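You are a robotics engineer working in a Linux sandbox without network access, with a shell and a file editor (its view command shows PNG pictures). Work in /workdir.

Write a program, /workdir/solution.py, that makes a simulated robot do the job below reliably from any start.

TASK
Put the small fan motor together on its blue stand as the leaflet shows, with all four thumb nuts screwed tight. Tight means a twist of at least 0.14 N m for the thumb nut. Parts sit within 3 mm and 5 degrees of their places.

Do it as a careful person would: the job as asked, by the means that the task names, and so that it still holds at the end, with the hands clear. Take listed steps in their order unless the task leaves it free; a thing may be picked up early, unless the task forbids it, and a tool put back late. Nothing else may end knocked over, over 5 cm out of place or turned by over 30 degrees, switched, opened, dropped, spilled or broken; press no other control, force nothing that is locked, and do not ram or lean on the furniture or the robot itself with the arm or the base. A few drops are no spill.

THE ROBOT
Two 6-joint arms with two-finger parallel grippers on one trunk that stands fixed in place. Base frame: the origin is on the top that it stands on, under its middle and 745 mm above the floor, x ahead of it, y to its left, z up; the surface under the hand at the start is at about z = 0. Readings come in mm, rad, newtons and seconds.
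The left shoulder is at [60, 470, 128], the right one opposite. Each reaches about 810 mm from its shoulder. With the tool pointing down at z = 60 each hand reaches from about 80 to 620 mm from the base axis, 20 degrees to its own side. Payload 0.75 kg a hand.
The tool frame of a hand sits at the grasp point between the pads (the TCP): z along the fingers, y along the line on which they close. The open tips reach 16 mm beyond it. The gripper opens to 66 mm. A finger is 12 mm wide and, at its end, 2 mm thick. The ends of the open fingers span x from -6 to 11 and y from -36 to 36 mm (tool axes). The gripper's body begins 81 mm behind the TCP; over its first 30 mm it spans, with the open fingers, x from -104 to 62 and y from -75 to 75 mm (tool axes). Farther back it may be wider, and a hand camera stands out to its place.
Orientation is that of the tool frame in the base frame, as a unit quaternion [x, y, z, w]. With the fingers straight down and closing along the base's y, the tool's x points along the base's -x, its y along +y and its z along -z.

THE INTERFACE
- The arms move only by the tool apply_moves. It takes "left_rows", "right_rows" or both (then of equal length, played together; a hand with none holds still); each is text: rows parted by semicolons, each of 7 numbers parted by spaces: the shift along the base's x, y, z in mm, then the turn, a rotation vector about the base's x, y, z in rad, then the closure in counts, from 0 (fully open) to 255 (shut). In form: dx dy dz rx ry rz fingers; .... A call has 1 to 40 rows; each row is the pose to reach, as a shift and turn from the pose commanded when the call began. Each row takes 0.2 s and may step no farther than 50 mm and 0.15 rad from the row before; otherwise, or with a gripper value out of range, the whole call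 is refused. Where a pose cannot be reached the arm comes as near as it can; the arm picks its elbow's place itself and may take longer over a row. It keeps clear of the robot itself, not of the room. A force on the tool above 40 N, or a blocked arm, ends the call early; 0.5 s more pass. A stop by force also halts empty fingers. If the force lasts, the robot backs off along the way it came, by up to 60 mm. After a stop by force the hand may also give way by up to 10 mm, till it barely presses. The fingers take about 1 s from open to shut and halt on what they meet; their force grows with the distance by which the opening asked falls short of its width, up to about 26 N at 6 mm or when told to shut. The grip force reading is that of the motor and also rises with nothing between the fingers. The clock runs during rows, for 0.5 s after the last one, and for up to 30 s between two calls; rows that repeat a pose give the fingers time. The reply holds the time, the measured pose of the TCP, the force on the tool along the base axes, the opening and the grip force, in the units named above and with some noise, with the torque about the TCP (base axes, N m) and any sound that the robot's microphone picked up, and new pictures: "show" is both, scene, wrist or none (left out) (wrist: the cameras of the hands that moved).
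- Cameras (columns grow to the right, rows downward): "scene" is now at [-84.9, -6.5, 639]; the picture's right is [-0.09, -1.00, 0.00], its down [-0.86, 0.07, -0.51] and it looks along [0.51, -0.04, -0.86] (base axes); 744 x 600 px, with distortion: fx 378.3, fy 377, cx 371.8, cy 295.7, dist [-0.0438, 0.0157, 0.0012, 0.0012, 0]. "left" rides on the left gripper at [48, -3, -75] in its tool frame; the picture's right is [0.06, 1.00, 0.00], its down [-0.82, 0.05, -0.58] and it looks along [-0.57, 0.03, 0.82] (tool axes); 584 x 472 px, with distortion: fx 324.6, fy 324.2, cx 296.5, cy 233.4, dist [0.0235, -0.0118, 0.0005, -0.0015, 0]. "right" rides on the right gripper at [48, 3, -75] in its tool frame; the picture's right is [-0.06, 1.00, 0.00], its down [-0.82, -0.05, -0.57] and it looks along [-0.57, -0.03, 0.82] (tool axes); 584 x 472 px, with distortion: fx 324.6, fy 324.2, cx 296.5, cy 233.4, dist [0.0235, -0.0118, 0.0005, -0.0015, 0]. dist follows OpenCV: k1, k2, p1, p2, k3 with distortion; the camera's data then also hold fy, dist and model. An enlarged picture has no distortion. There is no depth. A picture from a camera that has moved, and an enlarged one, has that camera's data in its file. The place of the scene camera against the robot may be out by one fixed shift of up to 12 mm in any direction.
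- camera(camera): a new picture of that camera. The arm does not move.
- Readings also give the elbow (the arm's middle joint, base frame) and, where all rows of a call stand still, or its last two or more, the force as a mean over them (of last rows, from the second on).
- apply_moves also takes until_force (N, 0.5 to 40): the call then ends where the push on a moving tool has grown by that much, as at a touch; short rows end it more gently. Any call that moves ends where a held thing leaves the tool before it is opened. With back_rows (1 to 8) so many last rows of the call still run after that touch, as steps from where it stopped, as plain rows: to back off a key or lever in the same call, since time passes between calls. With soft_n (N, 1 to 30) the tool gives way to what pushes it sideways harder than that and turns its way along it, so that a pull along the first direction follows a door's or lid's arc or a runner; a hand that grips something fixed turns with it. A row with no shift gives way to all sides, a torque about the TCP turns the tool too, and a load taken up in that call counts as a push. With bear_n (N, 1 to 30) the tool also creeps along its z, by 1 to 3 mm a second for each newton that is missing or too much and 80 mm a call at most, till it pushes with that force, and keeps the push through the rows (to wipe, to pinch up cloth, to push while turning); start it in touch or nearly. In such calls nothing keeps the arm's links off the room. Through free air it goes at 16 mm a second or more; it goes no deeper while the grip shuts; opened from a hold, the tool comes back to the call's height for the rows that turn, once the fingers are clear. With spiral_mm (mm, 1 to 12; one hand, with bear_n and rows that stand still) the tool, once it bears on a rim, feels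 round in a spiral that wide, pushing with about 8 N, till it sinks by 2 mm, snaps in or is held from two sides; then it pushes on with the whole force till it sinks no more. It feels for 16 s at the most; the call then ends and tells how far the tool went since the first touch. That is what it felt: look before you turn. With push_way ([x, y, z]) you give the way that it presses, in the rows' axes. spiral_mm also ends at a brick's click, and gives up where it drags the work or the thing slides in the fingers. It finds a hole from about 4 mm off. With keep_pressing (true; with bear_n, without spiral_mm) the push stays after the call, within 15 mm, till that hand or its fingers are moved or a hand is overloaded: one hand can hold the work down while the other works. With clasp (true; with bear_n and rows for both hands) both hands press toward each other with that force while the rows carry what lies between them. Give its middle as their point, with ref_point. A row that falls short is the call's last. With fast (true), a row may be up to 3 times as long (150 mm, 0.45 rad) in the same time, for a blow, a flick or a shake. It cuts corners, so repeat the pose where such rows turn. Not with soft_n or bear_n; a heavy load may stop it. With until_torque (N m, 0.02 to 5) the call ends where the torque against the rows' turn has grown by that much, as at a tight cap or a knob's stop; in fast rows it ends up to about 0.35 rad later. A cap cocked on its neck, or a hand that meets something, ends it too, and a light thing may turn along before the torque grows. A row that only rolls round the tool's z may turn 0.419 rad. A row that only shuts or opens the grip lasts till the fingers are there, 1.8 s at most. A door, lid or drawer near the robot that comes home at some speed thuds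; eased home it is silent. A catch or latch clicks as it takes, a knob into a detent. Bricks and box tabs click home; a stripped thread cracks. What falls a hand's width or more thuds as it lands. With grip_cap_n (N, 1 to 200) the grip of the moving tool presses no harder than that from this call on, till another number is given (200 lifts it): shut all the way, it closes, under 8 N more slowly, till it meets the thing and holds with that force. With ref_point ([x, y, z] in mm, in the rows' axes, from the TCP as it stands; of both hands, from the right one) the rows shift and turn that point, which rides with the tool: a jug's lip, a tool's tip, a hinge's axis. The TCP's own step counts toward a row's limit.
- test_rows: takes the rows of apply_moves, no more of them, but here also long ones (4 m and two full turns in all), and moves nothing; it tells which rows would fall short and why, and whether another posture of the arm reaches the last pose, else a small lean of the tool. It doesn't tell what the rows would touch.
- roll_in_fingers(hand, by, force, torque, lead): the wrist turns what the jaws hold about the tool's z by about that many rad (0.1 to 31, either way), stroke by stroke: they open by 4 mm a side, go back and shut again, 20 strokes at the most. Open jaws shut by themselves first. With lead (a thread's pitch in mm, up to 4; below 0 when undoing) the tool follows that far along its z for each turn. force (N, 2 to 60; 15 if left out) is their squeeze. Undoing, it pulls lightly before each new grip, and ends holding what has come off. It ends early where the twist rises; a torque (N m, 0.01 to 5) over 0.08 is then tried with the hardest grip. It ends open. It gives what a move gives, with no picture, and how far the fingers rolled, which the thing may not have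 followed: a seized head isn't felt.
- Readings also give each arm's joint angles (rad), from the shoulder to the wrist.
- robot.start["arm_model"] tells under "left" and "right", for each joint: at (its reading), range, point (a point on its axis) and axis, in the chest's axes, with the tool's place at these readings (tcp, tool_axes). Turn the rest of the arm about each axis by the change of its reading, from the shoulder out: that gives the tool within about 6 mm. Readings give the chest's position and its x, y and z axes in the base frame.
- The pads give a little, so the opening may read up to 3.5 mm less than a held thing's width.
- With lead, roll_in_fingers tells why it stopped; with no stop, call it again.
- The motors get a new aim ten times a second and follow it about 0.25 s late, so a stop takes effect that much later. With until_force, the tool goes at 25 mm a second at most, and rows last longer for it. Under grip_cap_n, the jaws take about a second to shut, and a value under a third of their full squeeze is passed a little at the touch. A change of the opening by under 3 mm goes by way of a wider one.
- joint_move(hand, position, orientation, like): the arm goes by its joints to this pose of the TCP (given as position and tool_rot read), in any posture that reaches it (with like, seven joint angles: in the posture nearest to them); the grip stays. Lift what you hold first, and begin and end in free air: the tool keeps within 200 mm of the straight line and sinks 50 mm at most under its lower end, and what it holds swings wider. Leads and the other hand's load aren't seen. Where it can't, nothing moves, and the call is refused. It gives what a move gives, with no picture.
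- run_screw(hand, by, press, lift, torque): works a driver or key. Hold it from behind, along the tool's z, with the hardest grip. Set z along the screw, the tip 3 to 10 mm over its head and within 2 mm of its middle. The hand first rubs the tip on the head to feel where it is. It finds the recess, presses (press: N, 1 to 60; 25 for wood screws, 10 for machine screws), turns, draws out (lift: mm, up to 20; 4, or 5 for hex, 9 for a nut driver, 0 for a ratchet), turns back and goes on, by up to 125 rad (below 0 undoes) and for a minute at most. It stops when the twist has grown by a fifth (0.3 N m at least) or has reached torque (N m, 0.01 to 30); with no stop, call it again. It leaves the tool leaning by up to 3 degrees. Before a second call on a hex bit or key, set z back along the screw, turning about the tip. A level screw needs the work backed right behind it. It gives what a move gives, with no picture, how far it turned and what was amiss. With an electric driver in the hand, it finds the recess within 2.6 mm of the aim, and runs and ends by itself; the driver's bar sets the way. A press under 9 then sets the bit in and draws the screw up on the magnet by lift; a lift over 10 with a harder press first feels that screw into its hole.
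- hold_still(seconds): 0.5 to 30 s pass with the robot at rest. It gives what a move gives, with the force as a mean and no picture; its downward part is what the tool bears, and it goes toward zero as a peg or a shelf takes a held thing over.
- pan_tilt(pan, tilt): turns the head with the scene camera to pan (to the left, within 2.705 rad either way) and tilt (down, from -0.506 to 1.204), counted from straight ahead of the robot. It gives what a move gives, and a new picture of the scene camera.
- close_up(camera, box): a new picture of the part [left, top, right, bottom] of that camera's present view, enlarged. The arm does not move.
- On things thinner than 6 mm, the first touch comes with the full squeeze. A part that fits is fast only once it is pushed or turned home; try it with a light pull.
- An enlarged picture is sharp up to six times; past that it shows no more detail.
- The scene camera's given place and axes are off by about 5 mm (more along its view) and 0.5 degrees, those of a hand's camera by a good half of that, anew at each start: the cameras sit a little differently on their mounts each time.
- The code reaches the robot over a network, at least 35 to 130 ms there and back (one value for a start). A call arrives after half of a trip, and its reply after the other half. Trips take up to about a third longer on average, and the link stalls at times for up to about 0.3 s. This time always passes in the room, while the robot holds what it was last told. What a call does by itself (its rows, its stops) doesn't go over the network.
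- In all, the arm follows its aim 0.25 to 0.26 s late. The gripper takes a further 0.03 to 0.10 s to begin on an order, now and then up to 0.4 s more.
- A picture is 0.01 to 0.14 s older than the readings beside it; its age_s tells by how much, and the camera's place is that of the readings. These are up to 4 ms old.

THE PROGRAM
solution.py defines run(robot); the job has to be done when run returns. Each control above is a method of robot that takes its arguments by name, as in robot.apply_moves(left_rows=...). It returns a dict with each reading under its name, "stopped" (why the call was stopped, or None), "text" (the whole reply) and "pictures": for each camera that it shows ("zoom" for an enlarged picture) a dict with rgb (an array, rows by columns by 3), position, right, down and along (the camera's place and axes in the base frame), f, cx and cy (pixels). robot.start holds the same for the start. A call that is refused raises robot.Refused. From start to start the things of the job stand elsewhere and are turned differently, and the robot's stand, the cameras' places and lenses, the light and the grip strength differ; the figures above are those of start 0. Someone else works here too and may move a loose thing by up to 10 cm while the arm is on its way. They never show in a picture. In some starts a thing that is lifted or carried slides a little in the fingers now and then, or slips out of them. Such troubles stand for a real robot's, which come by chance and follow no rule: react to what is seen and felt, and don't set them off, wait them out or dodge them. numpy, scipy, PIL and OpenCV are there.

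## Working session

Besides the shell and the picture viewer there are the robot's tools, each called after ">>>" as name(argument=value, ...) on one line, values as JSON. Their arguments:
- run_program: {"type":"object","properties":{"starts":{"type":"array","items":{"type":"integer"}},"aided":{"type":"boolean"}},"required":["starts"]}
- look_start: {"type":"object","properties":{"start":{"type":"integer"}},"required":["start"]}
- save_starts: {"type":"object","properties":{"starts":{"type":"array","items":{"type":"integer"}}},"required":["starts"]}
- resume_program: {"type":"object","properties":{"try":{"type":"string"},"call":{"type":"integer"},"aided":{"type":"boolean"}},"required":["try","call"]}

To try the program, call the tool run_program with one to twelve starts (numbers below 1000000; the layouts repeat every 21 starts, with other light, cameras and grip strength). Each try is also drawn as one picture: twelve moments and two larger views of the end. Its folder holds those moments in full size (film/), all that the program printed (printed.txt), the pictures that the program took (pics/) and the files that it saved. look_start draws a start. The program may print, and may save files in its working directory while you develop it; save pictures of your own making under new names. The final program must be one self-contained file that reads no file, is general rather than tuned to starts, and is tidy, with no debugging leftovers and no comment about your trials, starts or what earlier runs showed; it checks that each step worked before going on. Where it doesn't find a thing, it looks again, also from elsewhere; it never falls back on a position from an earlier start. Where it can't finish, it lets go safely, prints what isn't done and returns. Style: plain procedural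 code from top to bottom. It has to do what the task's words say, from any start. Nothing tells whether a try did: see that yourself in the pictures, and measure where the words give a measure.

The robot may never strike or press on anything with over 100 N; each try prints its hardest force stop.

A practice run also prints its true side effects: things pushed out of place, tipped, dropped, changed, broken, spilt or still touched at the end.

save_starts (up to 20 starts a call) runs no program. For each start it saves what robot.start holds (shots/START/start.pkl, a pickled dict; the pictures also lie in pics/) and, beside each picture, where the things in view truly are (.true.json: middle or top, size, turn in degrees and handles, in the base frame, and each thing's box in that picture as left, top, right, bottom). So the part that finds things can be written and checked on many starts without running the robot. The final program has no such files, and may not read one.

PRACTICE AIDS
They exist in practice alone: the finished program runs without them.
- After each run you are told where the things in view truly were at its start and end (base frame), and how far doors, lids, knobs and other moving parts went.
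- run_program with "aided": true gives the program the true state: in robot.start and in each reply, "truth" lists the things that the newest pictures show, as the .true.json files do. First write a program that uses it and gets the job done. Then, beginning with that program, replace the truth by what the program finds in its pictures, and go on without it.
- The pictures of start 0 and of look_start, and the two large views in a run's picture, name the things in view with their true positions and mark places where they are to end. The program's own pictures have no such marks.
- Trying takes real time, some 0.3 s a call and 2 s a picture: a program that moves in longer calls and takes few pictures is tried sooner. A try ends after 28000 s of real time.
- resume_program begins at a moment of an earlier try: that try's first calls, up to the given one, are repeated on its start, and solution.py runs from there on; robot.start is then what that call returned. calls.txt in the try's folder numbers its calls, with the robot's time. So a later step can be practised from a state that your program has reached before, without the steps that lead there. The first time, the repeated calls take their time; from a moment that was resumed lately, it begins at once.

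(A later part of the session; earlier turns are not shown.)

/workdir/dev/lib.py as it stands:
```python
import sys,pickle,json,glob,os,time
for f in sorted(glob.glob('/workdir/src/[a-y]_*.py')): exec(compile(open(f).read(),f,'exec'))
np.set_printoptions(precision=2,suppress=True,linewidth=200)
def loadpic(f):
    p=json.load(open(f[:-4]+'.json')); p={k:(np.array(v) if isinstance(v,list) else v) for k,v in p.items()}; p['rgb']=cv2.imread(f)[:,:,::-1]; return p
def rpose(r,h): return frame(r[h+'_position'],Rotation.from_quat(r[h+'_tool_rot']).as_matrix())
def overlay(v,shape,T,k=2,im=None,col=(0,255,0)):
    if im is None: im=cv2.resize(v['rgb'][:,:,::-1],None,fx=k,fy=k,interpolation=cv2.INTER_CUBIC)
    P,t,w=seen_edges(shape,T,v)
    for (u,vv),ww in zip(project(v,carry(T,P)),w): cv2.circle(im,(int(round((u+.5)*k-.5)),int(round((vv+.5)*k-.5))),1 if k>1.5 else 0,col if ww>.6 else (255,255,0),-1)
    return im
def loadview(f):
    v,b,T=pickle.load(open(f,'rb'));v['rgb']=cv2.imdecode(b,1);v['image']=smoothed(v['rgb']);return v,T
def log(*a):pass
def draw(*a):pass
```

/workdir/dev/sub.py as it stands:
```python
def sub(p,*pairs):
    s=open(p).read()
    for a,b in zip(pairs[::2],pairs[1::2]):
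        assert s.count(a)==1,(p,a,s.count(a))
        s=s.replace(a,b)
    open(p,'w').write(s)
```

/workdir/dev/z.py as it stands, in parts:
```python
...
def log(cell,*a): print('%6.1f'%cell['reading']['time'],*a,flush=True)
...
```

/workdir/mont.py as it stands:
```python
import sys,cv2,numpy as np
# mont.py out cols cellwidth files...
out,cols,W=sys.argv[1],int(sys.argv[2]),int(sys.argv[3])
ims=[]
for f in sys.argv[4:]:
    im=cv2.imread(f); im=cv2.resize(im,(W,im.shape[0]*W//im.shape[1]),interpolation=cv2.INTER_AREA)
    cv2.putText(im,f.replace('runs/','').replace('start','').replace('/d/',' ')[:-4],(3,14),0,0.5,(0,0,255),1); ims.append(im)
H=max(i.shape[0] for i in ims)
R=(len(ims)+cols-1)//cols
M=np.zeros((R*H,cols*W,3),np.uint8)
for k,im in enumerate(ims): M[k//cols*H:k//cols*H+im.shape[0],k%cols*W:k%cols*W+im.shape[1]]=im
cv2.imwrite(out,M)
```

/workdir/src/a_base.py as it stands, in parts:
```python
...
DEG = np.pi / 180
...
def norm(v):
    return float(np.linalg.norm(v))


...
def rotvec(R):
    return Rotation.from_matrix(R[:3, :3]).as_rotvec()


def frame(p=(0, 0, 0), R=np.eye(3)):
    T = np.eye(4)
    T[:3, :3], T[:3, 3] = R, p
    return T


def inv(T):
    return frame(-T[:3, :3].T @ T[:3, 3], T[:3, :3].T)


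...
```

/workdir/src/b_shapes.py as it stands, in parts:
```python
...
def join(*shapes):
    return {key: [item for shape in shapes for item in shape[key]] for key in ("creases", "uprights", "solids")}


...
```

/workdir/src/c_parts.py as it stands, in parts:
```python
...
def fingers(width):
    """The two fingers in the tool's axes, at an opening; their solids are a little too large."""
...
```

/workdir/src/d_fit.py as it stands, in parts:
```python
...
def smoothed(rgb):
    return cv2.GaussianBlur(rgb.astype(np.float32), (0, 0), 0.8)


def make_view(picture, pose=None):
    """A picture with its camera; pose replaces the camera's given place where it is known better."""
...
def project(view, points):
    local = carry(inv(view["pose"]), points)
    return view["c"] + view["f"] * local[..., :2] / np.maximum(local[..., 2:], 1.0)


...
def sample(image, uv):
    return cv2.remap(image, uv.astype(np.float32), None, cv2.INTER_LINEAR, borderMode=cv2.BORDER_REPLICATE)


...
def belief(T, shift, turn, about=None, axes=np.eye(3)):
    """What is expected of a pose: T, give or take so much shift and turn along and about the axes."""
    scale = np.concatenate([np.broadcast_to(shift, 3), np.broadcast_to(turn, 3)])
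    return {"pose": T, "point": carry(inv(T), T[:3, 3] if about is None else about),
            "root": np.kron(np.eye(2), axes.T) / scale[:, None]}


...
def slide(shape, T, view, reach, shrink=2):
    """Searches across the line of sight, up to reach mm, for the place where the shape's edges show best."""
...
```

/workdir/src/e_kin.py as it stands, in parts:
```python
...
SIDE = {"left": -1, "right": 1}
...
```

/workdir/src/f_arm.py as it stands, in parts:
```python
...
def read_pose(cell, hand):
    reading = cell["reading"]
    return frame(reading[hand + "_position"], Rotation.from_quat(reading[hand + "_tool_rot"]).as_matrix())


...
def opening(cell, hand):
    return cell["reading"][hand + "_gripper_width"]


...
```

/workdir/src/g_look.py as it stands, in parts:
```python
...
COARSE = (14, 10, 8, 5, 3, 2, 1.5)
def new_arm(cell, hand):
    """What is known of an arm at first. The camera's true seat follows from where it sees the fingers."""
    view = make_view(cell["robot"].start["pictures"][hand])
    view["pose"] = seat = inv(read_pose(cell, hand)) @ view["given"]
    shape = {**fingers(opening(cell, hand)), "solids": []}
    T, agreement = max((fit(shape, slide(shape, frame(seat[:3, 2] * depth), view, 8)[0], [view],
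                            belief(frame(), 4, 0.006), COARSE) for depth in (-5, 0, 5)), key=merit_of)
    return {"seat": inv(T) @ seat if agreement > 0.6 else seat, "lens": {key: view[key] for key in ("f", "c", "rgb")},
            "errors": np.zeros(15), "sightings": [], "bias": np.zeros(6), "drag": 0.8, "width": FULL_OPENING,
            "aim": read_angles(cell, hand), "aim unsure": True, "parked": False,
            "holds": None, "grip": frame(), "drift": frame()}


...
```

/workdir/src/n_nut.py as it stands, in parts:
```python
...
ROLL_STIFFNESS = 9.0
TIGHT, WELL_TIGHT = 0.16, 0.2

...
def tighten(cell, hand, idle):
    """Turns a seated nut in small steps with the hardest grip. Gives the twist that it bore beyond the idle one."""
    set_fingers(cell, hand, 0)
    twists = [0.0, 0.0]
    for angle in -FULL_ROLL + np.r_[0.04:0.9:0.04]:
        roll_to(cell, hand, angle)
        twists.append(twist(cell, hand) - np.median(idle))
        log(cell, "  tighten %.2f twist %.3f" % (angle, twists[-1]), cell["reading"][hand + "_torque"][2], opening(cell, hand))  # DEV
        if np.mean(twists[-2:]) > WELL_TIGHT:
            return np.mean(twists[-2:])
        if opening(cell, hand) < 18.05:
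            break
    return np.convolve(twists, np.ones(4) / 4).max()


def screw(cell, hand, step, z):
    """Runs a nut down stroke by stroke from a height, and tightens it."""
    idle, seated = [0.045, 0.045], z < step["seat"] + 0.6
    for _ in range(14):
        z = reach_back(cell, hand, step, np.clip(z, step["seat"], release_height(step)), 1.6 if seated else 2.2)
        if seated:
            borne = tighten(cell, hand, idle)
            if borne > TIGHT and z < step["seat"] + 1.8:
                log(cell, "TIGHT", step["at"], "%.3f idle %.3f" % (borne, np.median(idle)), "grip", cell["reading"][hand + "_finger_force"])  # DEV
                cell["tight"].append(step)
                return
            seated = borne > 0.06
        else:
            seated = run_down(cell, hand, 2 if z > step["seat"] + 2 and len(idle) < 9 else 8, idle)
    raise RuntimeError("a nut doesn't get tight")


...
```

```bash
cd /workdir && python3 - <<'EOF'
import glob
R=[]
for f in sorted(glob.glob('runs/03[1356]_*/printed.txt')):
    n=0;out=[];g=None
    for l in open(f):
        w=l.split()
        if 'tighten -2.76' in l: n+=1
        if len(w)>1 and w[1]=='TIGHT': out.append('%s/%d/%s'%(w[4][1:],n,w[6][3:]));n=0;g=float(w[-1])
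    if g: R.append((g,f[5:8]+f[14:17],' '.join(out)))
for r in sorted(R): print(*r)
EOF
```

```text
20.0 036210 .166/1/45 .171/1/41 .192/1/36 .160/1/49
21.1 033126 .184/1/47 .226/2/49 .166/1/52 .159/1/45
21.1 033142 .208/1/45 .179/2/45 .161/2/29 .183/1/24
21.8 031122 .191/3/43 .159/1/41 .194/3/40 .162/1/47
21.8 036205 .167/3/55 .165/5/63 .167/1/51 .175/4/53
21.9 033131 .179/1/45 .216/2/45 .224/2/45 .207/1/34
22.7 033125 .183/2/45 .214/2/52 .177/1/52 .166/1/51
23.5 031117 .198/1/43 .172/1/58 .202/1/48 .162/1/57
24.1 031114 .163/1/49 .172/1/42 .159/1/40 .167/2/43
24.1 031120 .169/1/45 .190/1/45 .182/1/54 .192/1/48
27.0 033135 .201/1/54 .180/1/54 .194/1/49 .210/1/46
27.2 036211 .161/1/41 .393/1/27 .213/1/31 .207/1/37
28.3 033130 .215/1/45 .212/1/44 .204/1/45 .210/1/44
29.4 033129 .208/1/54 .216/1/48 .200/1/48 .222/1/46
29.4 036206 .209/1/46 .216/1/56 .201/1/57 .202/1/56
30.1 036201 .220/2/52 .170/1/64 .201/1/47 .208/1/45
32.4 036204 .206/1/46 .209/1/48 .232/1/50 .205/2/64
32.5 031118 .192/1/45 .193/1/45 .206/1/42 .208/1/45
32.5 033127 .211/2/45 .203/1/43 .202/1/46 .205/1/40
32.7 033128 .209/1/47 .203/1/44 .208/1/45 .201/1/55
32.7 033132 .203/1/60 .205/1/46 .208/1/47 .225/1/45
32.7 036208 .204/1/45 .219/2/45 .206/1/45 .200/1/55
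32.8 031119 .205/1/45 .192/1/46 .209/1/46 .197/1/47
32.8 031124 .196/1/48 .195/1/45 .216/1/52 .175/1/51
32.8 033144 .218/1/45 .204/1/50 .212/1/46 .203/1/41
32.8 0353/p .203/1/50 .201/1/48
32.9 036202 .205/1/46 .210/1/50 .201/1/30 .208/1/48
33.0 0355/p .207/1/43 .213/1/36
33.1 031121 .192/1/41 .192/1/46 .201/2/34 .192/1/44
33.1 033133 .189/1/59 .204/1/58 .209/1/57 .226/1/62
33.2 031113 .206/1/51 .216/1/47 .176/1/57 .191/1/43
33.2 031115 .198/1/42 .211/1/51 .200/1/47 .235/1/45
33.2 031116 .207/1/51 .203/1/50 .200/1/48 .204/1/50
33.3 03513/ .201/1/46 .218/1/49
33.3 036209 .163/1/45 .238/1/52 .227/1/53 .208/1/54
33.4 036200 .203/1/58 .216/1/53 .210/1/43 .205/1/53
33.8 036207 .299/1/50 .214/1/46 .205/1/45 .206/1/46
```

```bash
cd /workdir && python3 - <<'EOF'
import glob
for f in ['036_start210','036_start205','036_start211','036_start209']:
    print(f);cur=[];ws=[]
    for l in open('runs/%s/printed.txt'%f):
        w=l.split()
        if len(w)>4 and w[1]=='tighten':
            if w[2]=='-2.76' and cur: print('   ',' '.join(cur),ws[0],ws[-1]);cur=[];ws=[]
            cur.append('%d'%round(100*float(w[4])));ws.append(w[-1])
        if len(w)>1 and w[1]=='TIGHT': print('   ',' '.join(cur),ws[0],ws[-1],'=>',w[4],w[6]);cur=[];ws=[]
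EOF
grep -h "SOUND" runs/036*/printed.txt | cut -c8-90 | sort | uniq -c | sort -rn | head
```

```text
036_start210
    10 9 11 8 6 4 6 6 7 10 12 11 14 17 16 17 16 18 14 17 13 14 19.0 19.1 => 0.166 0.045
    7 5 8 3 6 2 1 2 9 7 9 9 8 14 13 13 18 15 18 18 17 13 18.8 19.6 => 0.171 0.041
    3 4 8 15 14 14 17 21 17 19 20 19 17 13 9 3 8 10 11 12 12 -7 18.8 17.6 => 0.192 0.036
    9 7 4 3 3 0 4 5 11 11 11 12 15 13 15 17 19 14 14 12 10 4 18.9 19.5 => 0.160 0.049
036_start205
    12 14 13 11 11 9 8 6 5 2 4 2 6 9 13 14 12 14 13 13 11 7 18.6 19.1
    5 8 10 16 18 15 13 12 12 6 6 8 3 4 5 11 11 12 12 16 13 14 18.7 19.1
    3 2 6 11 13 17 19 16 15 10 11 9 7 6 3 3 7 9 13 17 12 13 19.2 18.8 => 0.167 0.055
    4 5 6 8 10 5 8 1 5 6 2 4 9 12 11 13 12 12 13 15 18 18 18.8 19.1
    9 4 5 3 3 5 11 10 11 14 15 16 14 13 7 6 6 6 1 3 6 12 18.8 18.8
    11 11 10 5 5 4 3 6 8 8 18 15 18 13 13 9 0 3 6 9 12 8 18.9 18.6
    -15 9 6 7 5 2 4 6 6 10 12 15 17 14 10 11 7 8 5 6 0 4 18.6 19.0
    13 10 9 10 10 5 3 2 2 6 8 9 16 17 18 14 15 9 8 -1 4 4 19.2 18.7 => 0.165 0.063
    14 12 9 9 7 5 7 3 3 8 14 16 17 17 16 15 16 15 10 7 3 4 18.9 19.0 => 0.167 0.051
    2 0 4 10 6 12 8 10 13 13 15 13 13 10 10 11 11 10 5 3 3 1 18.9 18.7
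    12 13 13 10 11 8 4 0 -3 2 7 8 12 15 12 15 11 10 6 6 2 2 19.0 19.0
    12 17 12 13 12 9 8 5 5 2 1 2 8 13 16 16 14 15 11 10 -4 -1 18.6 18.6
    8 17 18 18 18 15 14 11 2 10 7 18.4 17.8 => 0.175 0.053
036_start211
    7 9 9 8 10 13 14 11 16 13 16 14 8 10 4 5 2 11 13 14 17 20 19.1 18.6 => 0.161 0.041
    15 17 16 19 20 20 20 16 17 12 11 9 5 10 29 49 18.8 18.4 => 0.393 0.027
    6 7 4 10 9 12 12 13 14 12 19 17 18 19 19 23 18.7 18.6 => 0.213 0.031
    3 3 12 13 20 19 21 18 18 21 18 16 11 9 6 6 4 6 12 19 23 18.8 18.3 => 0.207 0.037
036_start209
    5 7 6 7 9 7 6 8 12 8 10 11 14 14 18 17 14 16 10 9 10 13 18.9 18.5 => 0.163 0.045
    14 15 13 15 15 18 16 16 20 28 18.6 18.7 => 0.238 0.052
    8 5 7 4 9 6 10 9 11 14 15 15 18 17 17 19 21 25 18.3 18.4 => 0.227 0.053
    9 -2 8 12 18 21 20 18.6 18.3 => 0.208 0.054
```

```bash
cd /workdir && grep -h "SOUND" runs/0[23]*/printed.txt | cut -c8-100 | sed 's/[0-9.]\+/N/g' | sort | uniq -c | sort -rn | head -5; grep -n -B22 "0.393" runs/036_start211/printed.txt | cut -c1-120 | grep -v "tighten -2.[4-7]"; head -c 600 runs/036_start211/calls.txt
```

```text
     24 SOUND heard: thud
      1 SOUND heard: thud, thud
      1 SOUND ['right hand out of reach, approached as far as the arm can: row N (row N: the arm is s
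553-1173.5   run 0.7 twist 0.037 0.01 18.8
554-1174.4   run 1.4 twist 0.208 0.19 18.8
555-1181.3 motor 0.61 [ 0.1 -0.5  0.7] [ 0.1 -0.3 -0.6]
556-1181.3 nut 0.56 [-0. -0.] z 109.3 in hand [ 1.2  0.3 26.1]
557-1181.3 steady 0 [-0.4  0.2] [-4.3 -1.4  0. ]
558-1183.9 round nut short -1.2 [ 0.8 -0.3]
569-1194.2   tighten -2.36 twist 0.111 0.15 18.9
570-1194.9   tighten -2.32 twist 0.087 0.1 18.9
571-1195.7   tighten -2.28 twist 0.049 0.08 18.8
572-1196.5   tighten -2.24 twist 0.104 0.1 18.4
573-1197.2   tighten -2.20 twist 0.292 0.31 18.4
574-1198.0   tighten -2.16 twist 0.494 0.53 18.4
575:1198.0 TIGHT (-24.0, 24.0) 0.393 idle 0.027 grip 27.6
1 1.7 s joint_move
2 3.9 s joint_move
3 5.0 s pan_tilt
4 5.2 s close_up
5 5.3 s close_up
6 5.4 s close_up
7 5.5 s close_up
8 5.6 s close_up
9 5.8 s close_up
10 5.9 s close_up
11 6.0 s close_up
12 6.1 s close_up
13 6.2 s close_up
14 6.3 s close_up
15 6.4 s close_up
16 6.5 s close_up
17 6.6 s close_up
18 6.7 s close_up
19 8.3 s close_up
20 15.7 s apply_moves
21 15.7 s close_up
22 19.7 s apply_moves
23 19.7 s close_up
24 25.7 s apply_moves
25 25.8 s close_up
26 29.4 s apply_moves
27 29.4 s close_up
28 33.3 s apply_moves
29 37.8 s apply_moves
30 37.9 s close_up
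31 41.3 s apply_moves
32 41.4 s clos
```

```bash
cd /workdir && python3 - <<'EOF'
exec(open('dev/sub.py').read())
sub('src/n_nut.py','''TIGHT, WELL_TIGHT = 0.16, 0.2''','''TIGHT, WELL_TIGHT = 0.14, 0.2''',
'''        if np.mean(twists[-2:]) > WELL_TIGHT:
            return np.mean(twists[-2:])
''','''        if max(np.mean(twists[-2:]), 0.8 * twists[-1]) > WELL_TIGHT:
            return WELL_TIGHT
''','''    """Runs a nut down stroke by stroke from a height, and tightens it."""
    idle, seated = [0.045, 0.045], z < step["seat"] + 0.6
    for _ in range(14):''','''    """Runs a nut down stroke by stroke, and tightens it by a margin that shrinks while the fingers keep slipping."""
    idle, borne, seated = [0.045, 0.045], [], z < step["seat"] + 0.6
    for _ in range(16):''','''            borne = tighten(cell, hand, idle)
            if borne > TIGHT and z < step["seat"] + 1.8:
                log(cell, "TIGHT", step["at"], "%.3f idle %.3f" % (borne, np''','''            borne.append(tighten(cell, hand, idle) * (z < step["seat"] + 1.8))
            if max(borne) > TIGHT + 0.04 / len(borne):
                log(cell, "TIGHT", step["at"], "%.3f idle %.3f" % (max(borne), np''','''            seated = borne > 0.06
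''','''            seated = borne[-1] > 0.06
''')
EOF
sed -n 60,100p src/n_nut.py; grep -h -B40 "TIGHT" runs/03[136]*/printed.txt | grep " nut 0" | awk '{for(i=1;i<=NF;i++) if($i=="z") print $(i+1)}' | sort -n | awk '{a[NR]=$1} END{print NR,a[1],a[int(NR/2)],a[NR]}'; python3 - <<'EOF'
import glob
Z=[]
for f in sorted(glob.glob('/workdir/runs/03[136]_*/printed.txt')):
    for l in open(f):
        w=l.split()
        if len(w)>3 and w[1]=='nut': z=float(w[w.index('z')+1])
        if 'tighten -2.76' in l: Z.append((z,f[14:26],w[0]))
print(len(Z),sorted(Z)[:3],sorted(Z)[-8:])
EOF
```

```text
        log(cell, "  run %.1f twist %.3f" % (angle, twist(cell, hand)), cell["reading"][hand + "_torque"][2], opening(cell, hand))  # DEV
        if twist(cell, hand) > np.median(idle) + 0.055:
            return True
        idle.append(twist(cell, hand))
    return False


def tighten(cell, hand, idle):
    """Turns a seated nut in small steps with the hardest grip. Gives the twist that it bore beyond the idle one."""
    set_fingers(cell, hand, 0)
    twists = [0.0, 0.0]
    for angle in -FULL_ROLL + np.r_[0.04:0.9:0.04]:
        roll_to(cell, hand, angle)
        twists.append(twist(cell, hand) - np.median(idle))
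        log(cell, "  tighten %.2f twist %.3f" % (angle, twists[-1]), cell["reading"][hand + "_torque"][2], opening(cell, hand))  # DEV
        if max(np.mean(twists[-2:]), 0.8 * twists[-1]) > WELL_TIGHT:
            return WELL_TIGHT
        if opening(cell, hand) < 18.05:
            break
    return np.convolve(twists, np.ones(4) / 4).max()


def screw(cell, hand, step, z):
    """Runs a nut down stroke by stroke, and tightens it by a margin that shrinks while the fingers keep slipping."""
    idle, borne, seated = [0.045, 0.045], [], z < step["seat"] + 0.6
    for _ in range(16):
        z = reach_back(cell, hand, step, np.clip(z, step["seat"], release_height(step)), 1.6 if seated else 2.2)
        if seated:
            borne.append(tighten(cell, hand, idle) * (z < step["seat"] + 1.8))
            if max(borne) > TIGHT + 0.04 / len(borne):
                log(cell, "TIGHT", step["at"], "%.3f idle %.3f" % (max(borne), np.median(idle)), "grip", cell["reading"][hand + "_finger_force"])  # DEV
                cell["tight"].append(step)
                return
            seated = borne[-1] > 0.06
        else:
            seated = run_down(cell, hand, 2 if z > step["seat"] + 2 and len(idle) < 9 else 8, idle)
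    raise RuntimeError("a nut doesn't get tight")


def resume_nut(cell, step, z):
    """Goes back to a nut that is on its stud but not yet tight."""
425 108.1 110.0 112.4
162 [(108.1, '033_start133', '2030.2'), (108.1, '033_start142', '1247.2'), (108.5, '031_start121', '1867.3')] [(110.5, '031_start122', '1173.8'), (110.5, '033_start126', '943.4'), (110.5, '033_start131', '1797.1'), (110.6, '031_start122', '1779.2'), (110.6, '033_start125', '965.9'), (110.6, '036_start209', '1494.7'), (110.8, '033_start125', '930.2'), (111.4, '031_start121', '1744.9')]
```

>>> save_starts(starts=[300,301,302,303,304,305,306,307,308,309,310,311,312,313,314,315,316,317,318,319])

```text
shots/300: start.pkl, pics/000_scene.true.json, pics/000_right.true.json, pics/000_left.true.json
shots/301: start.pkl, pics/000_scene.true.json, pics/000_right.true.json, pics/000_left.true.json
shots/302: start.pkl, pics/000_scene.true.json, pics/000_right.true.json, pics/000_left.true.json
shots/303: start.pkl, pics/000_scene.true.json, pics/000_right.true.json, pics/000_left.true.json
shots/304: start.pkl, pics/000_scene.true.json, pics/000_right.true.json, pics/000_left.true.json
shots/305: start.pkl, pics/000_scene.true.json, pics/000_right.true.json, pics/000_left.true.json
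shots/306: start.pkl, pics/000_scene.true.json, pics/000_right.true.json, pics/000_left.true.json
shots/307: start.pkl, pics/000_scene.true.json, pics/000_right.true.json, pics/000_left.true.json
shots/308: start.pkl, pics/000_scene.true.json, pics/000_right.true.json, pics/000_left.true.json
shots/309: start.pkl, pics/000_scene.true.json, pics/000_right.true.json, pics/000_left.true.json
shots/310: start.pkl, pics/000_scene.true.json, pics/000_right.true.json, pics/000_left.true.json
shots/311: start.pkl, pics/000_scene.true.json, pics/000_right.true.json, pics/000_left.true.json
shots/312: start.pkl, pics/000_scene.true.json, pics/000_right.true.json, pics/000_left.true.json
shots/313: start.pkl, pics/000_scene.true.json, pics/000_right.true.json, pics/000_left.true.json
shots/314: start.pkl, pics/000_scene.true.json, pics/000_right.true.json, pics/000_left.true.json
shots/315: start.pkl, pics/000_scene.true.json, pics/000_right.true.json, pics/000_left.true.json
shots/316: start.pkl, pics/000_scene.true.json, pics/000_right.true.json, pics/000_left.true.json
shots/317: start.pkl, pics/000_scene.true.json, pics/000_right.true.json, pics/000_left.true.json
shots/318: start.pkl, pics/000_scene.true.json, pics/000_right.true.json, pics/000_left.true.json
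shots/319: start.pkl, pics/000_scene.true.json, pics/000_right.true.json, pics/000_left.true.json
```

```bash
cd /workdir; ls shots/300 shots/300/pics
```

```text
shots/300:
pics
start.pkl

shots/300/pics:
000_left.json
000_left.png
000_left.true.json
000_right.json
000_right.png
000_right.true.json
000_scene.json
000_scene.png
000_scene.true.json
```

>>> save_starts(starts=[320,321,322,323,324,325,326,327,328,329,330,331,332,333,334,335,336,337,338,339])

```text
shots/320: start.pkl, pics/000_scene.true.json, pics/000_right.true.json, pics/000_left.true.json
shots/321: start.pkl, pics/000_scene.true.json, pics/000_right.true.json, pics/000_left.true.json
shots/322: start.pkl, pics/000_scene.true.json, pics/000_right.true.json, pics/000_left.true.json
shots/323: start.pkl, pics/000_scene.true.json, pics/000_right.true.json, pics/000_left.true.json
shots/324: start.pkl, pics/000_scene.true.json, pics/000_right.true.json, pics/000_left.true.json
shots/325: start.pkl, pics/000_scene.true.json, pics/000_right.true.json, pics/000_left.true.json
shots/326: start.pkl, pics/000_scene.true.json, pics/000_right.true.json, pics/000_left.true.json
shots/327: start.pkl, pics/000_scene.true.json, pics/000_right.true.json, pics/000_left.true.json
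shots/328: start.pkl, pics/000_scene.true.json, pics/000_right.true.json, pics/000_left.true.json
shots/329: start.pkl, pics/000_scene.true.json, pics/000_right.true.json, pics/000_left.true.json
shots/330: start.pkl, pics/000_scene.true.json, pics/000_right.true.json, pics/000_left.true.json
shots/331: start.pkl, pics/000_scene.true.json, pics/000_right.true.json, pics/000_left.true.json
shots/332: start.pkl, pics/000_scene.true.json, pics/000_right.true.json, pics/000_left.true.json
shots/333: start.pkl, pics/000_scene.true.json, pics/000_right.true.json, pics/000_left.true.json
shots/334: start.pkl, pics/000_scene.true.json, pics/000_right.true.json, pics/000_left.true.json
shots/335: start.pkl, pics/000_scene.true.json, pics/000_right.true.json, pics/000_left.true.json
shots/336: start.pkl, pics/000_scene.true.json, pics/000_right.true.json, pics/000_left.true.json
shots/337: start.pkl, pics/000_scene.true.json, pics/000_right.true.json, pics/000_left.true.json
shots/338: start.pkl, pics/000_scene.true.json, pics/000_right.true.json, pics/000_left.true.json
shots/339: start.pkl, pics/000_scene.true.json, pics/000_right.true.json, pics/000_left.true.json
```

>>> save_starts(starts=[340,341,342,343,344,345,346,347,348,349,350,351,352,353,354,355,356,357,358,359])

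```text
shots/340: start.pkl, pics/000_scene.true.json, pics/000_right.true.json, pics/000_left.true.json
shots/341: start.pkl, pics/000_scene.true.json, pics/000_right.true.json, pics/000_left.true.json
shots/342: start.pkl, pics/000_scene.true.json, pics/000_right.true.json, pics/000_left.true.json
shots/343: start.pkl, pics/000_scene.true.json, pics/000_right.true.json, pics/000_left.true.json
shots/344: start.pkl, pics/000_scene.true.json, pics/000_right.true.json, pics/000_left.true.json
shots/345: start.pkl, pics/000_scene.true.json, pics/000_right.true.json, pics/000_left.true.json
shots/346: start.pkl, pics/000_scene.true.json, pics/000_right.true.json, pics/000_left.true.json
shots/347: start.pkl, pics/000_scene.true.json, pics/000_right.true.json, pics/000_left.true.json
shots/348: start.pkl, pics/000_scene.true.json, pics/000_right.true.json, pics/000_left.true.json
shots/349: start.pkl, pics/000_scene.true.json, pics/000_right.true.json, pics/000_left.true.json
shots/350: start.pkl, pics/000_scene.true.json, pics/000_right.true.json, pics/000_left.true.json
shots/351: start.pkl, pics/000_scene.true.json, pics/000_right.true.json, pics/000_left.true.json
shots/352: start.pkl, pics/000_scene.true.json, pics/000_right.true.json, pics/000_left.true.json
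shots/353: start.pkl, pics/000_scene.true.json, pics/000_right.true.json, pics/000_left.true.json
shots/354: start.pkl, pics/000_scene.true.json, pics/000_right.true.json, pics/000_left.true.json
shots/355: start.pkl, pics/000_scene.true.json, pics/000_right.true.json, pics/000_left.true.json
shots/356: start.pkl, pics/000_scene.true.json, pics/000_right.true.json, pics/000_left.true.json
shots/357: start.pkl, pics/000_scene.true.json, pics/000_right.true.json, pics/000_left.true.json
shots/358: start.pkl, pics/000_scene.true.json, pics/000_right.true.json, pics/000_left.true.json
shots/359: start.pkl, pics/000_scene.true.json, pics/000_right.true.json, pics/000_left.true.json
```

>>> save_starts(starts=[360,361,362,363,364,365,366,367,368,369,370,371,372,373,374,375,376,377,378,379])

```text
shots/360: start.pkl, pics/000_scene.true.json, pics/000_right.true.json, pics/000_left.true.json
shots/361: start.pkl, pics/000_scene.true.json, pics/000_right.true.json, pics/000_left.true.json
shots/362: start.pkl, pics/000_scene.true.json, pics/000_right.true.json, pics/000_left.true.json
shots/363: start.pkl, pics/000_scene.true.json, pics/000_right.true.json, pics/000_left.true.json
shots/364: start.pkl, pics/000_scene.true.json, pics/000_right.true.json, pics/000_left.true.json
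shots/365: start.pkl, pics/000_scene.true.json, pics/000_right.true.json, pics/000_left.true.json
shots/366: start.pkl, pics/000_scene.true.json, pics/000_right.true.json, pics/000_left.true.json
shots/367: start.pkl, pics/000_scene.true.json, pics/000_right.true.json, pics/000_left.true.json
shots/368: start.pkl, pics/000_scene.true.json, pics/000_right.true.json, pics/000_left.true.json
shots/369: start.pkl, pics/000_scene.true.json, pics/000_right.true.json, pics/000_left.true.json
shots/370: start.pkl, pics/000_scene.true.json, pics/000_right.true.json, pics/000_left.true.json
shots/371: start.pkl, pics/000_scene.true.json, pics/000_right.true.json, pics/000_left.true.json
shots/372: start.pkl, pics/000_scene.true.json, pics/000_right.true.json, pics/000_left.true.json
shots/373: start.pkl, pics/000_scene.true.json, pics/000_right.true.json, pics/000_left.true.json
shots/374: start.pkl, pics/000_scene.true.json, pics/000_right.true.json, pics/000_left.true.json
shots/375: start.pkl, pics/000_scene.true.json, pics/000_right.true.json, pics/000_left.true.json
shots/376: start.pkl, pics/000_scene.true.json, pics/000_right.true.json, pics/000_left.true.json
shots/377: start.pkl, pics/000_scene.true.json, pics/000_right.true.json, pics/000_left.true.json
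shots/378: start.pkl, pics/000_scene.true.json, pics/000_right.true.json, pics/000_left.true.json
shots/379: start.pkl, pics/000_scene.true.json, pics/000_right.true.json, pics/000_left.true.json
```

>>> save_starts(starts=[380,381,382,383,384,385,386,387,388,389,390,391,392,393,394,395,396,397,398,399])

```text
shots/380: start.pkl, pics/000_scene.true.json, pics/000_right.true.json, pics/000_left.true.json
shots/381: start.pkl, pics/000_scene.true.json, pics/000_right.true.json, pics/000_left.true.json
shots/382: start.pkl, pics/000_scene.true.json, pics/000_right.true.json, pics/000_left.true.json
shots/383: start.pkl, pics/000_scene.true.json, pics/000_right.true.json, pics/000_left.true.json
shots/384: start.pkl, pics/000_scene.true.json, pics/000_right.true.json, pics/000_left.true.json
shots/385: start.pkl, pics/000_scene.true.json, pics/000_right.true.json, pics/000_left.true.json
shots/386: start.pkl, pics/000_scene.true.json, pics/000_right.true.json, pics/000_left.true.json
shots/387: start.pkl, pics/000_scene.true.json, pics/000_right.true.json, pics/000_left.true.json
shots/388: start.pkl, pics/000_scene.true.json, pics/000_right.true.json, pics/000_left.true.json
shots/389: start.pkl, pics/000_scene.true.json, pics/000_right.true.json, pics/000_left.true.json
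shots/390: start.pkl, pics/000_scene.true.json, pics/000_right.true.json, pics/000_left.true.json
shots/391: start.pkl, pics/000_scene.true.json, pics/000_right.true.json, pics/000_left.true.json
shots/392: start.pkl, pics/000_scene.true.json, pics/000_right.true.json, pics/000_left.true.json
shots/393: start.pkl, pics/000_scene.true.json, pics/000_right.true.json, pics/000_left.true.json
shots/394: start.pkl, pics/000_scene.true.json, pics/000_right.true.json, pics/000_left.true.json
shots/395: start.pkl, pics/000_scene.true.json, pics/000_right.true.json, pics/000_left.true.json
shots/396: start.pkl, pics/000_scene.true.json, pics/000_right.true.json, pics/000_left.true.json
shots/397: start.pkl, pics/000_scene.true.json, pics/000_right.true.json, pics/000_left.true.json
shots/398: start.pkl, pics/000_scene.true.json, pics/000_right.true.json, pics/000_left.true.json
shots/399: start.pkl, pics/000_scene.true.json, pics/000_right.true.json, pics/000_left.true.json
```

>>> save_starts(starts=[400,401,402,403,404,405,406,407,408,409,410,411,412,413,414,415,416,417,418,419])

```text
shots/400: start.pkl, pics/000_scene.true.json, pics/000_right.true.json, pics/000_left.true.json
shots/401: start.pkl, pics/000_scene.true.json, pics/000_right.true.json, pics/000_left.true.json
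shots/402: start.pkl, pics/000_scene.true.json, pics/000_right.true.json, pics/000_left.true.json
shots/403: start.pkl, pics/000_scene.true.json, pics/000_right.true.json, pics/000_left.true.json
shots/404: start.pkl, pics/000_scene.true.json, pics/000_right.true.json, pics/000_left.true.json
shots/405: start.pkl, pics/000_scene.true.json, pics/000_right.true.json, pics/000_left.true.json
shots/406: start.pkl, pics/000_scene.true.json, pics/000_right.true.json, pics/000_left.true.json
shots/407: start.pkl, pics/000_scene.true.json, pics/000_right.true.json, pics/000_left.true.json
shots/408: start.pkl, pics/000_scene.true.json, pics/000_right.true.json, pics/000_left.true.json
shots/409: start.pkl, pics/000_scene.true.json, pics/000_right.true.json, pics/000_left.true.json
shots/410: start.pkl, pics/000_scene.true.json, pics/000_right.true.json, pics/000_left.true.json
shots/411: start.pkl, pics/000_scene.true.json, pics/000_right.true.json, pics/000_left.true.json
shots/412: start.pkl, pics/000_scene.true.json, pics/000_right.true.json, pics/000_left.true.json
shots/413: start.pkl, pics/000_scene.true.json, pics/000_right.true.json, pics/000_left.true.json
shots/414: start.pkl, pics/000_scene.true.json, pics/000_right.true.json, pics/000_left.true.json
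shots/415: start.pkl, pics/000_scene.true.json, pics/000_right.true.json, pics/000_left.true.json
shots/416: start.pkl, pics/000_scene.true.json, pics/000_right.true.json, pics/000_left.true.json
shots/417: start.pkl, pics/000_scene.true.json, pics/000_right.true.json, pics/000_left.true.json
shots/418: start.pkl, pics/000_scene.true.json, pics/000_right.true.json, pics/000_left.true.json
shots/419: start.pkl, pics/000_scene.true.json, pics/000_right.true.json, pics/000_left.true.json
```

```bash
cd /workdir && cat > dev/extreme.py <<'EOF'
exec(open('/workdir/dev/lib.py').read())
class Rb: pass
rows={}
FA=[]
_fit=fit
def fit(*a):
    r=_fit(*a);FA.append(r[1]);return r
for s in range(300,420):
    st=pickle.load(open('shots/%d/start.pkl'%s,'rb'));m={}
    for cam in ('scene','left','right'):
        p=st['pictures'][cam];rgb=np.float32(p['rgb']);h,w=rgb.shape[:2]
        if cam=='scene':
            v=make_view(p);uv=project(v,np.array([[x,y,0] for x in range(100,500,10) for y in range(-250,350,10)]));px=sample(v['image'],uv[None])[0];m['f']=p['f']
        else: px=smoothed(p['rgb'])[:h//2:4,::4].reshape(-1,3)
        px=px[px[:,0]>np.percentile(px[:,0],40)];c=np.median(px,0)
        m[cam+' lum']=c[1];m[cam+' sat']=(px.max(1)>250).mean();m[cam+' red']=np.log(c[0]/c[1]);m[cam+' yel']=np.log(c[1]/c[2])
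        g=rgb.mean(2);m[cam+' noise']=np.median(np.abs(g-cv2.blur(g,(3,3))))
        g1=np.hypot(*np.gradient(g));g2=np.hypot(*np.gradient(cv2.GaussianBlur(g,(0,0),2)));k=g2>np.percentile(g2,99);m[cam+' sharp']=np.percentile(g1[k]/g2[k],85)
    r=Rb();r.start=st;cell={'robot':r,'reading':dict(st)}
    for hand in SIDE:
        FA.clear();a=new_arm(cell,hand);m[hand+' fing']=max(FA)
    m['chest']=norm(np.array(st['chest position'])-[0,0,128]) if 'chest position' in st else 0
    rows[s]=m
pickle.dump(rows,open('/tmp/ext.pkl','wb'))
for k in rows[300]:
    o=sorted(rows,key=lambda s:rows[s][k]);f=lambda L:' '.join('%d:%.2f'%(s,rows[s][k]) for s in L)
    print(k,f(o[:3]),'| %.2f |'%rows[o[60]][k],f(o[-3:]))
EOF
python3 dev/extreme.py
```

```text
f 360:292.10 397:293.60 404:294.90 | 343.80 | 405:400.40 352:402.10 373:405.10
scene lum 339:126.71 311:128.33 386:129.73 | 165.42 | 415:208.54 375:216.57 347:220.30
scene sat 300:0.00 301:0.00 302:0.00 | 0.00 | 344:0.09 347:0.20 375:0.55
scene red 404:0.02 341:0.04 417:0.05 | 0.14 | 322:0.18 338:0.20 402:0.23
scene yel 353:0.21 418:0.25 411:0.25 | 0.33 | 365:0.41 346:0.41 416:0.43
scene noise 383:0.59 373:0.59 334:0.63 | 0.74 | 332:0.93 398:0.93 399:1.07
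scene sharp 341:2.67 376:2.68 384:2.71 | 3.15 | 374:3.74 335:3.74 352:3.78
left lum 405:113.96 355:119.97 352:123.14 | 167.92 | 372:236.57 347:246.19 371:253.94
left sat 302:0.00 304:0.00 305:0.00 | 0.00 | 361:0.70 372:0.72 347:0.76
left red 371:0.00 347:0.03 348:0.04 | 0.14 | 308:0.21 336:0.21 344:0.22
left yel 309:0.20 353:0.22 401:0.25 | 0.32 | 365:0.45 378:0.49 352:0.52
left noise 336:0.48 327:0.52 311:0.52 | 0.59 | 407:0.74 326:0.74 379:0.78
left sharp 382:1.97 313:2.01 307:2.07 | 2.67 | 320:3.54 392:3.62 407:3.68
right lum 416:100.15 355:103.66 374:107.34 | 162.07 | 418:206.93 347:220.35 307:232.49
right sat 301:0.00 303:0.00 308:0.00 | 0.00 | 417:0.07 347:0.46 307:0.61
right red 315:0.03 404:0.06 353:0.07 | 0.14 | 346:0.21 352:0.22 311:0.26
right yel 353:0.20 411:0.24 406:0.25 | 0.34 | 346:0.43 320:0.47 416:0.49
right noise 309:0.44 331:0.44 336:0.44 | 0.59 | 384:0.67 307:0.70 417:0.70
right sharp 410:2.03 407:2.03 405:2.05 | 2.72 | 345:3.46 414:3.49 338:3.51
left fing 341:0.60 347:0.83 307:0.85 | 0.92 | 312:0.95 362:0.95 383:0.95
right fing 364:0.78 322:0.80 401:0.82 | 0.92 | 404:0.95 393:0.95 332:0.95
chest 326:0.00 359:0.00 406:0.00 | 0.14 | 312:0.33 381:0.33 390:0.33
```

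```bash
cd /workdir && python3 mont.py view/a.jpg 4 450 shots/{375,347,404,341,402,353,416,399}/pics/000_scene.png shots/{341,347,371}/pics/000_left.png shots/307/pics/000_right.png
```

```text
(no output)
```

View /workdir/view/a.jpg

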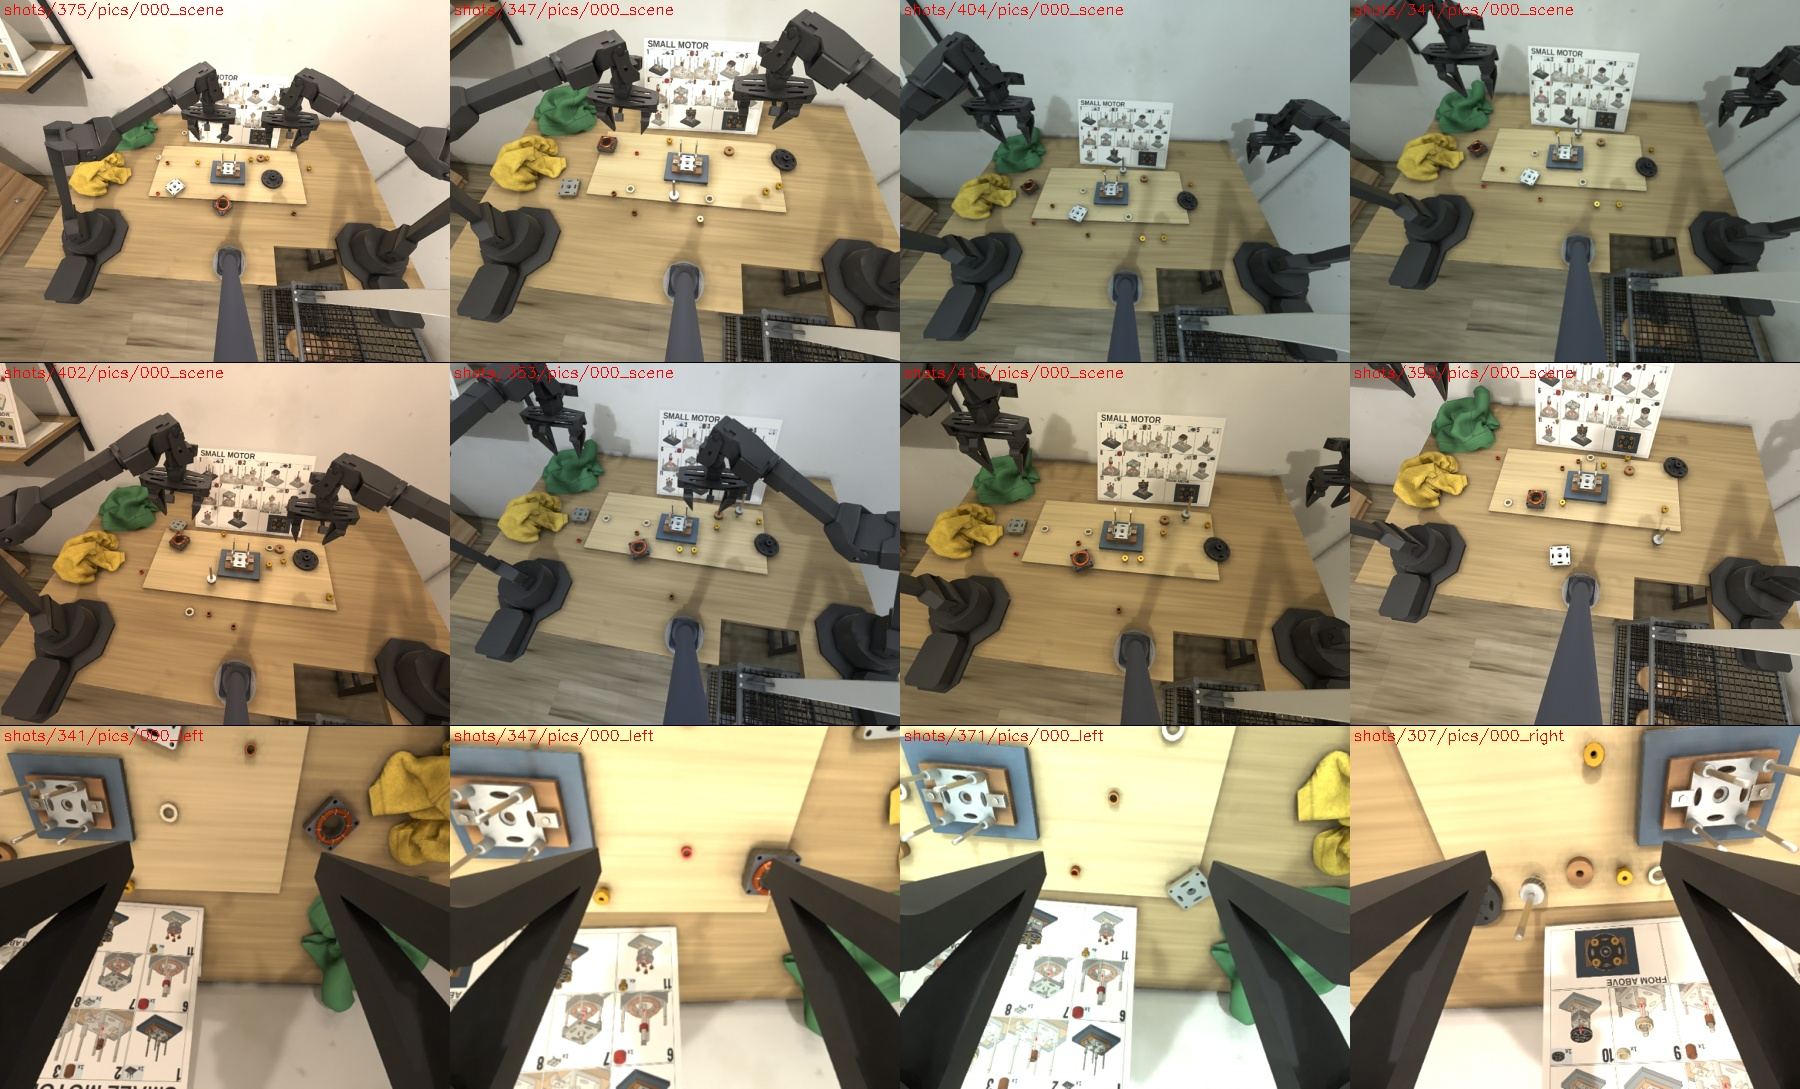

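```bash
cd /workdir && cat > /tmp/f.py <<'EOF'
exec(open('/workdir/dev/lib.py').read())
ims=[]
for s,hand in ((341,'left'),(364,'right'),(322,'right')):
    st=pickle.load(open('shots/%d/start.pkl'%s,'rb'));cell={'reading':dict(st)}
    view=make_view(st['pictures'][hand]);view['pose']=seat=inv(read_pose(cell,hand))@view['given']
    shape={**fingers(opening(cell,hand)),'solids':[]}
    R=[fit(shape, slide(shape, frame(seat[:3, 2] * depth), view, 8)[0], [view],belief(frame(), 4, 0.006), COARSE) for depth in (-10,-5,-2.5,0,2.5,5,10)]
    print(s,opening(cell,hand),[('%.2f'%a,T[:3,3].round(1).tolist()) for T,a in R])
    T=max(R[1::2],key=merit_of)[0];print(rotvec(T)/DEG)
    ims.append(overlay(view,shape,T)[250:750])
cv2.imwrite('view/a.jpg',np.vstack(ims))
EOF
python3 /tmp/f.py
```

```text
341 65.8 [('0.91', [6.3, -0.6, -9.2]), ('0.60', [5.3, -1.6, -5.8]), ('0.60', [5.3, -1.6, -5.9]), ('0.45', [1.7, -4.4, 3.3]), ('0.45', [1.7, -4.4, 3.3]), ('0.44', [1.7, -4.4, 3.3]), ('0.45', [1.7, -4.4, 3.3])]
[ 0.36 -0.27 -0.16]
364 65.9 [('0.53', [0.1, -2.1, -4.2]), ('0.68', [-0.8, 3.4, -4.7]), ('0.53', [0.1, -2.1, -4.2]), ('0.77', [-4.0, 0.2, 5.3]), ('0.77', [-4.0, 0.2, 5.3]), ('0.78', [-4.0, 0.2, 5.3]), ('0.77', [-4.0, 0.2, 5.3])]
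[-0.07  0.03 -0.18]
322 66.0 [('0.80', [2.8, 0.5, -4.4]), ('0.80', [2.8, 0.5, -4.4]), ('0.80', [2.8, 0.5, -4.4]), ('0.80', [2.8, 0.5, -4.4]), ('0.55', [1.4, 1.7, -0.1]), ('0.39', [-0.0, 2.4, 2.5]), ('0.39', [-0.0, 2.4, 2.5])]
[-0.25 -0.07  0.04]
```

View /workdir/view/a.jpg

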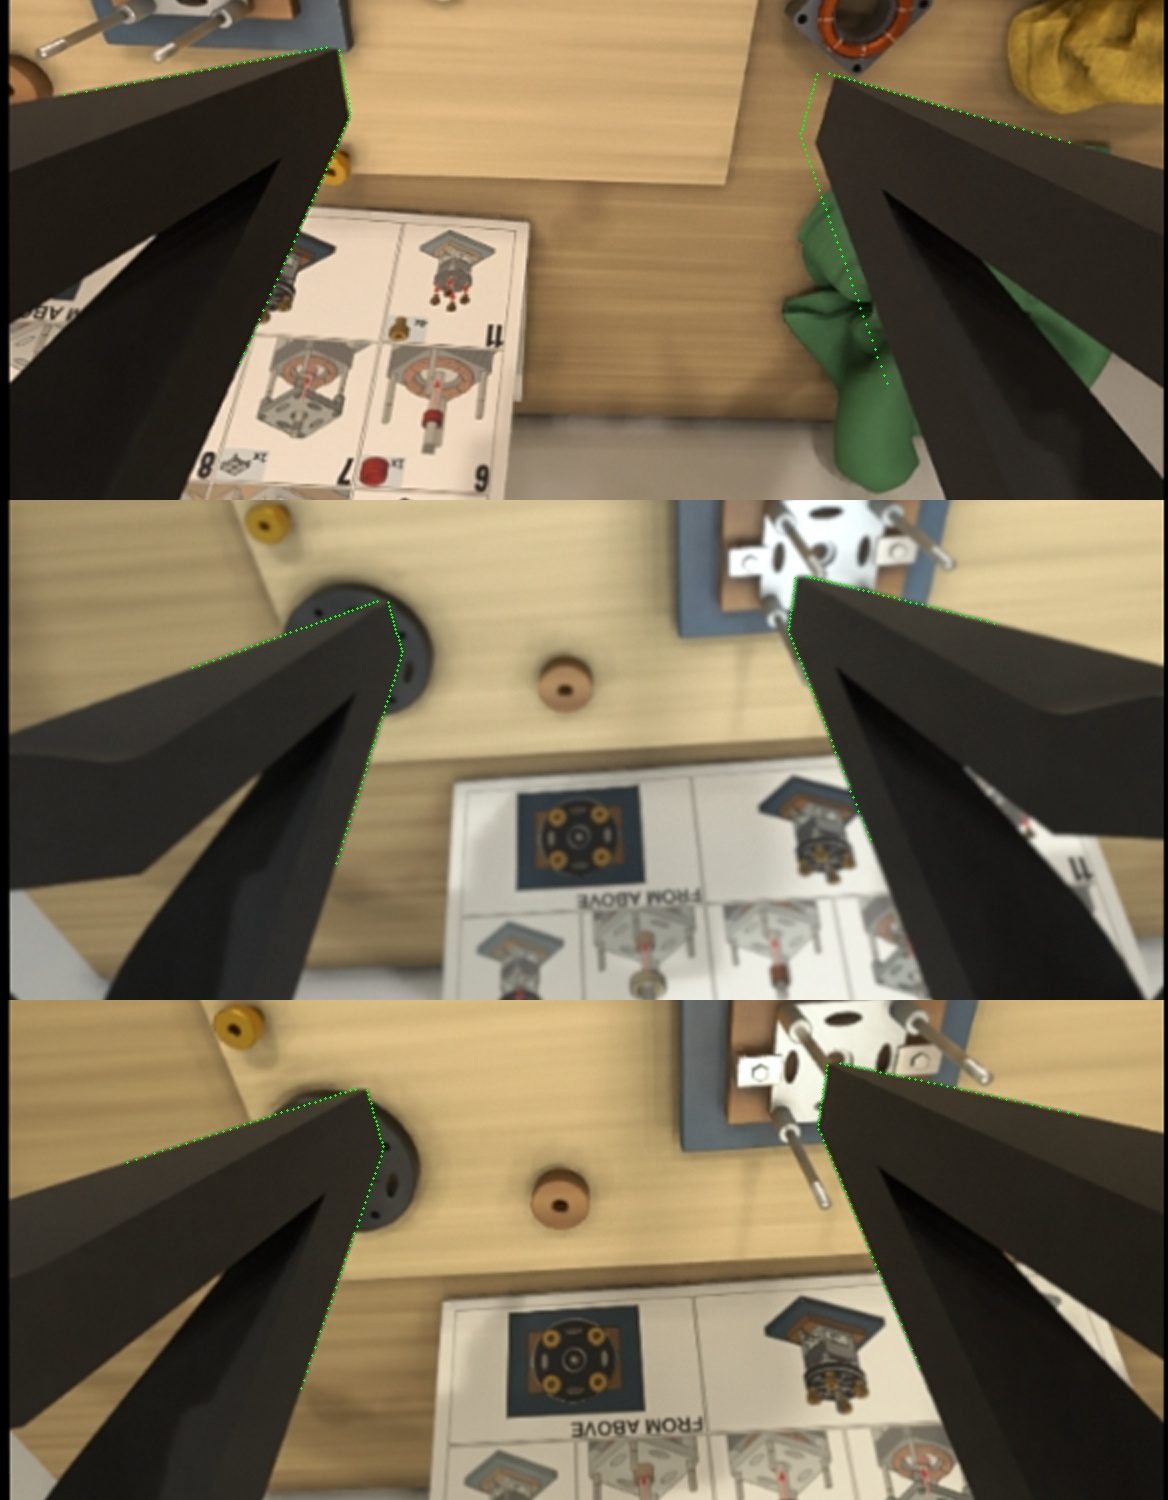

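```bash
cd /workdir && python3 - <<'EOF'
exec(open('dev/sub.py').read())
sub('src/g_look.py','''    T, agreement = max((fit(shape, slide(shape, frame(seat[:3, 2] * depth), view, 8)[0], [view],
                            belief(frame(), 4, 0.006), COARSE) for depth in (-5, 0, 5)), key=merit_of)''',
'''    guesses = [slide(shape, frame(seat[:3, 2] * depth), view, 12)[0] for depth in np.r_[-17.5:18:2.5]]
    T, agreement = max((fit(shape, T, [view], belief(frame(), 4, 0.006), COARSE) for T in guesses), key=merit_of)''')
EOF
python3 dev/extreme.py | grep fing; python3 dev/lint.py; python3 build.py dev/z.py MAXT=9
```

```text
left fing 347:0.83 307:0.85 304:0.85 | 0.92 | 312:0.95 362:0.95 383:0.95
right fing 364:0.78 322:0.80 401:0.82 | 0.92 | 404:0.95 393:0.95 332:0.95
unused globals ['run']
2032 lines; over 120: 0 over 130: 0
no docstring: ['frame', 'ask', 'rows_for', 'look', 'blot_motor', 'new_cell', 'run']
```

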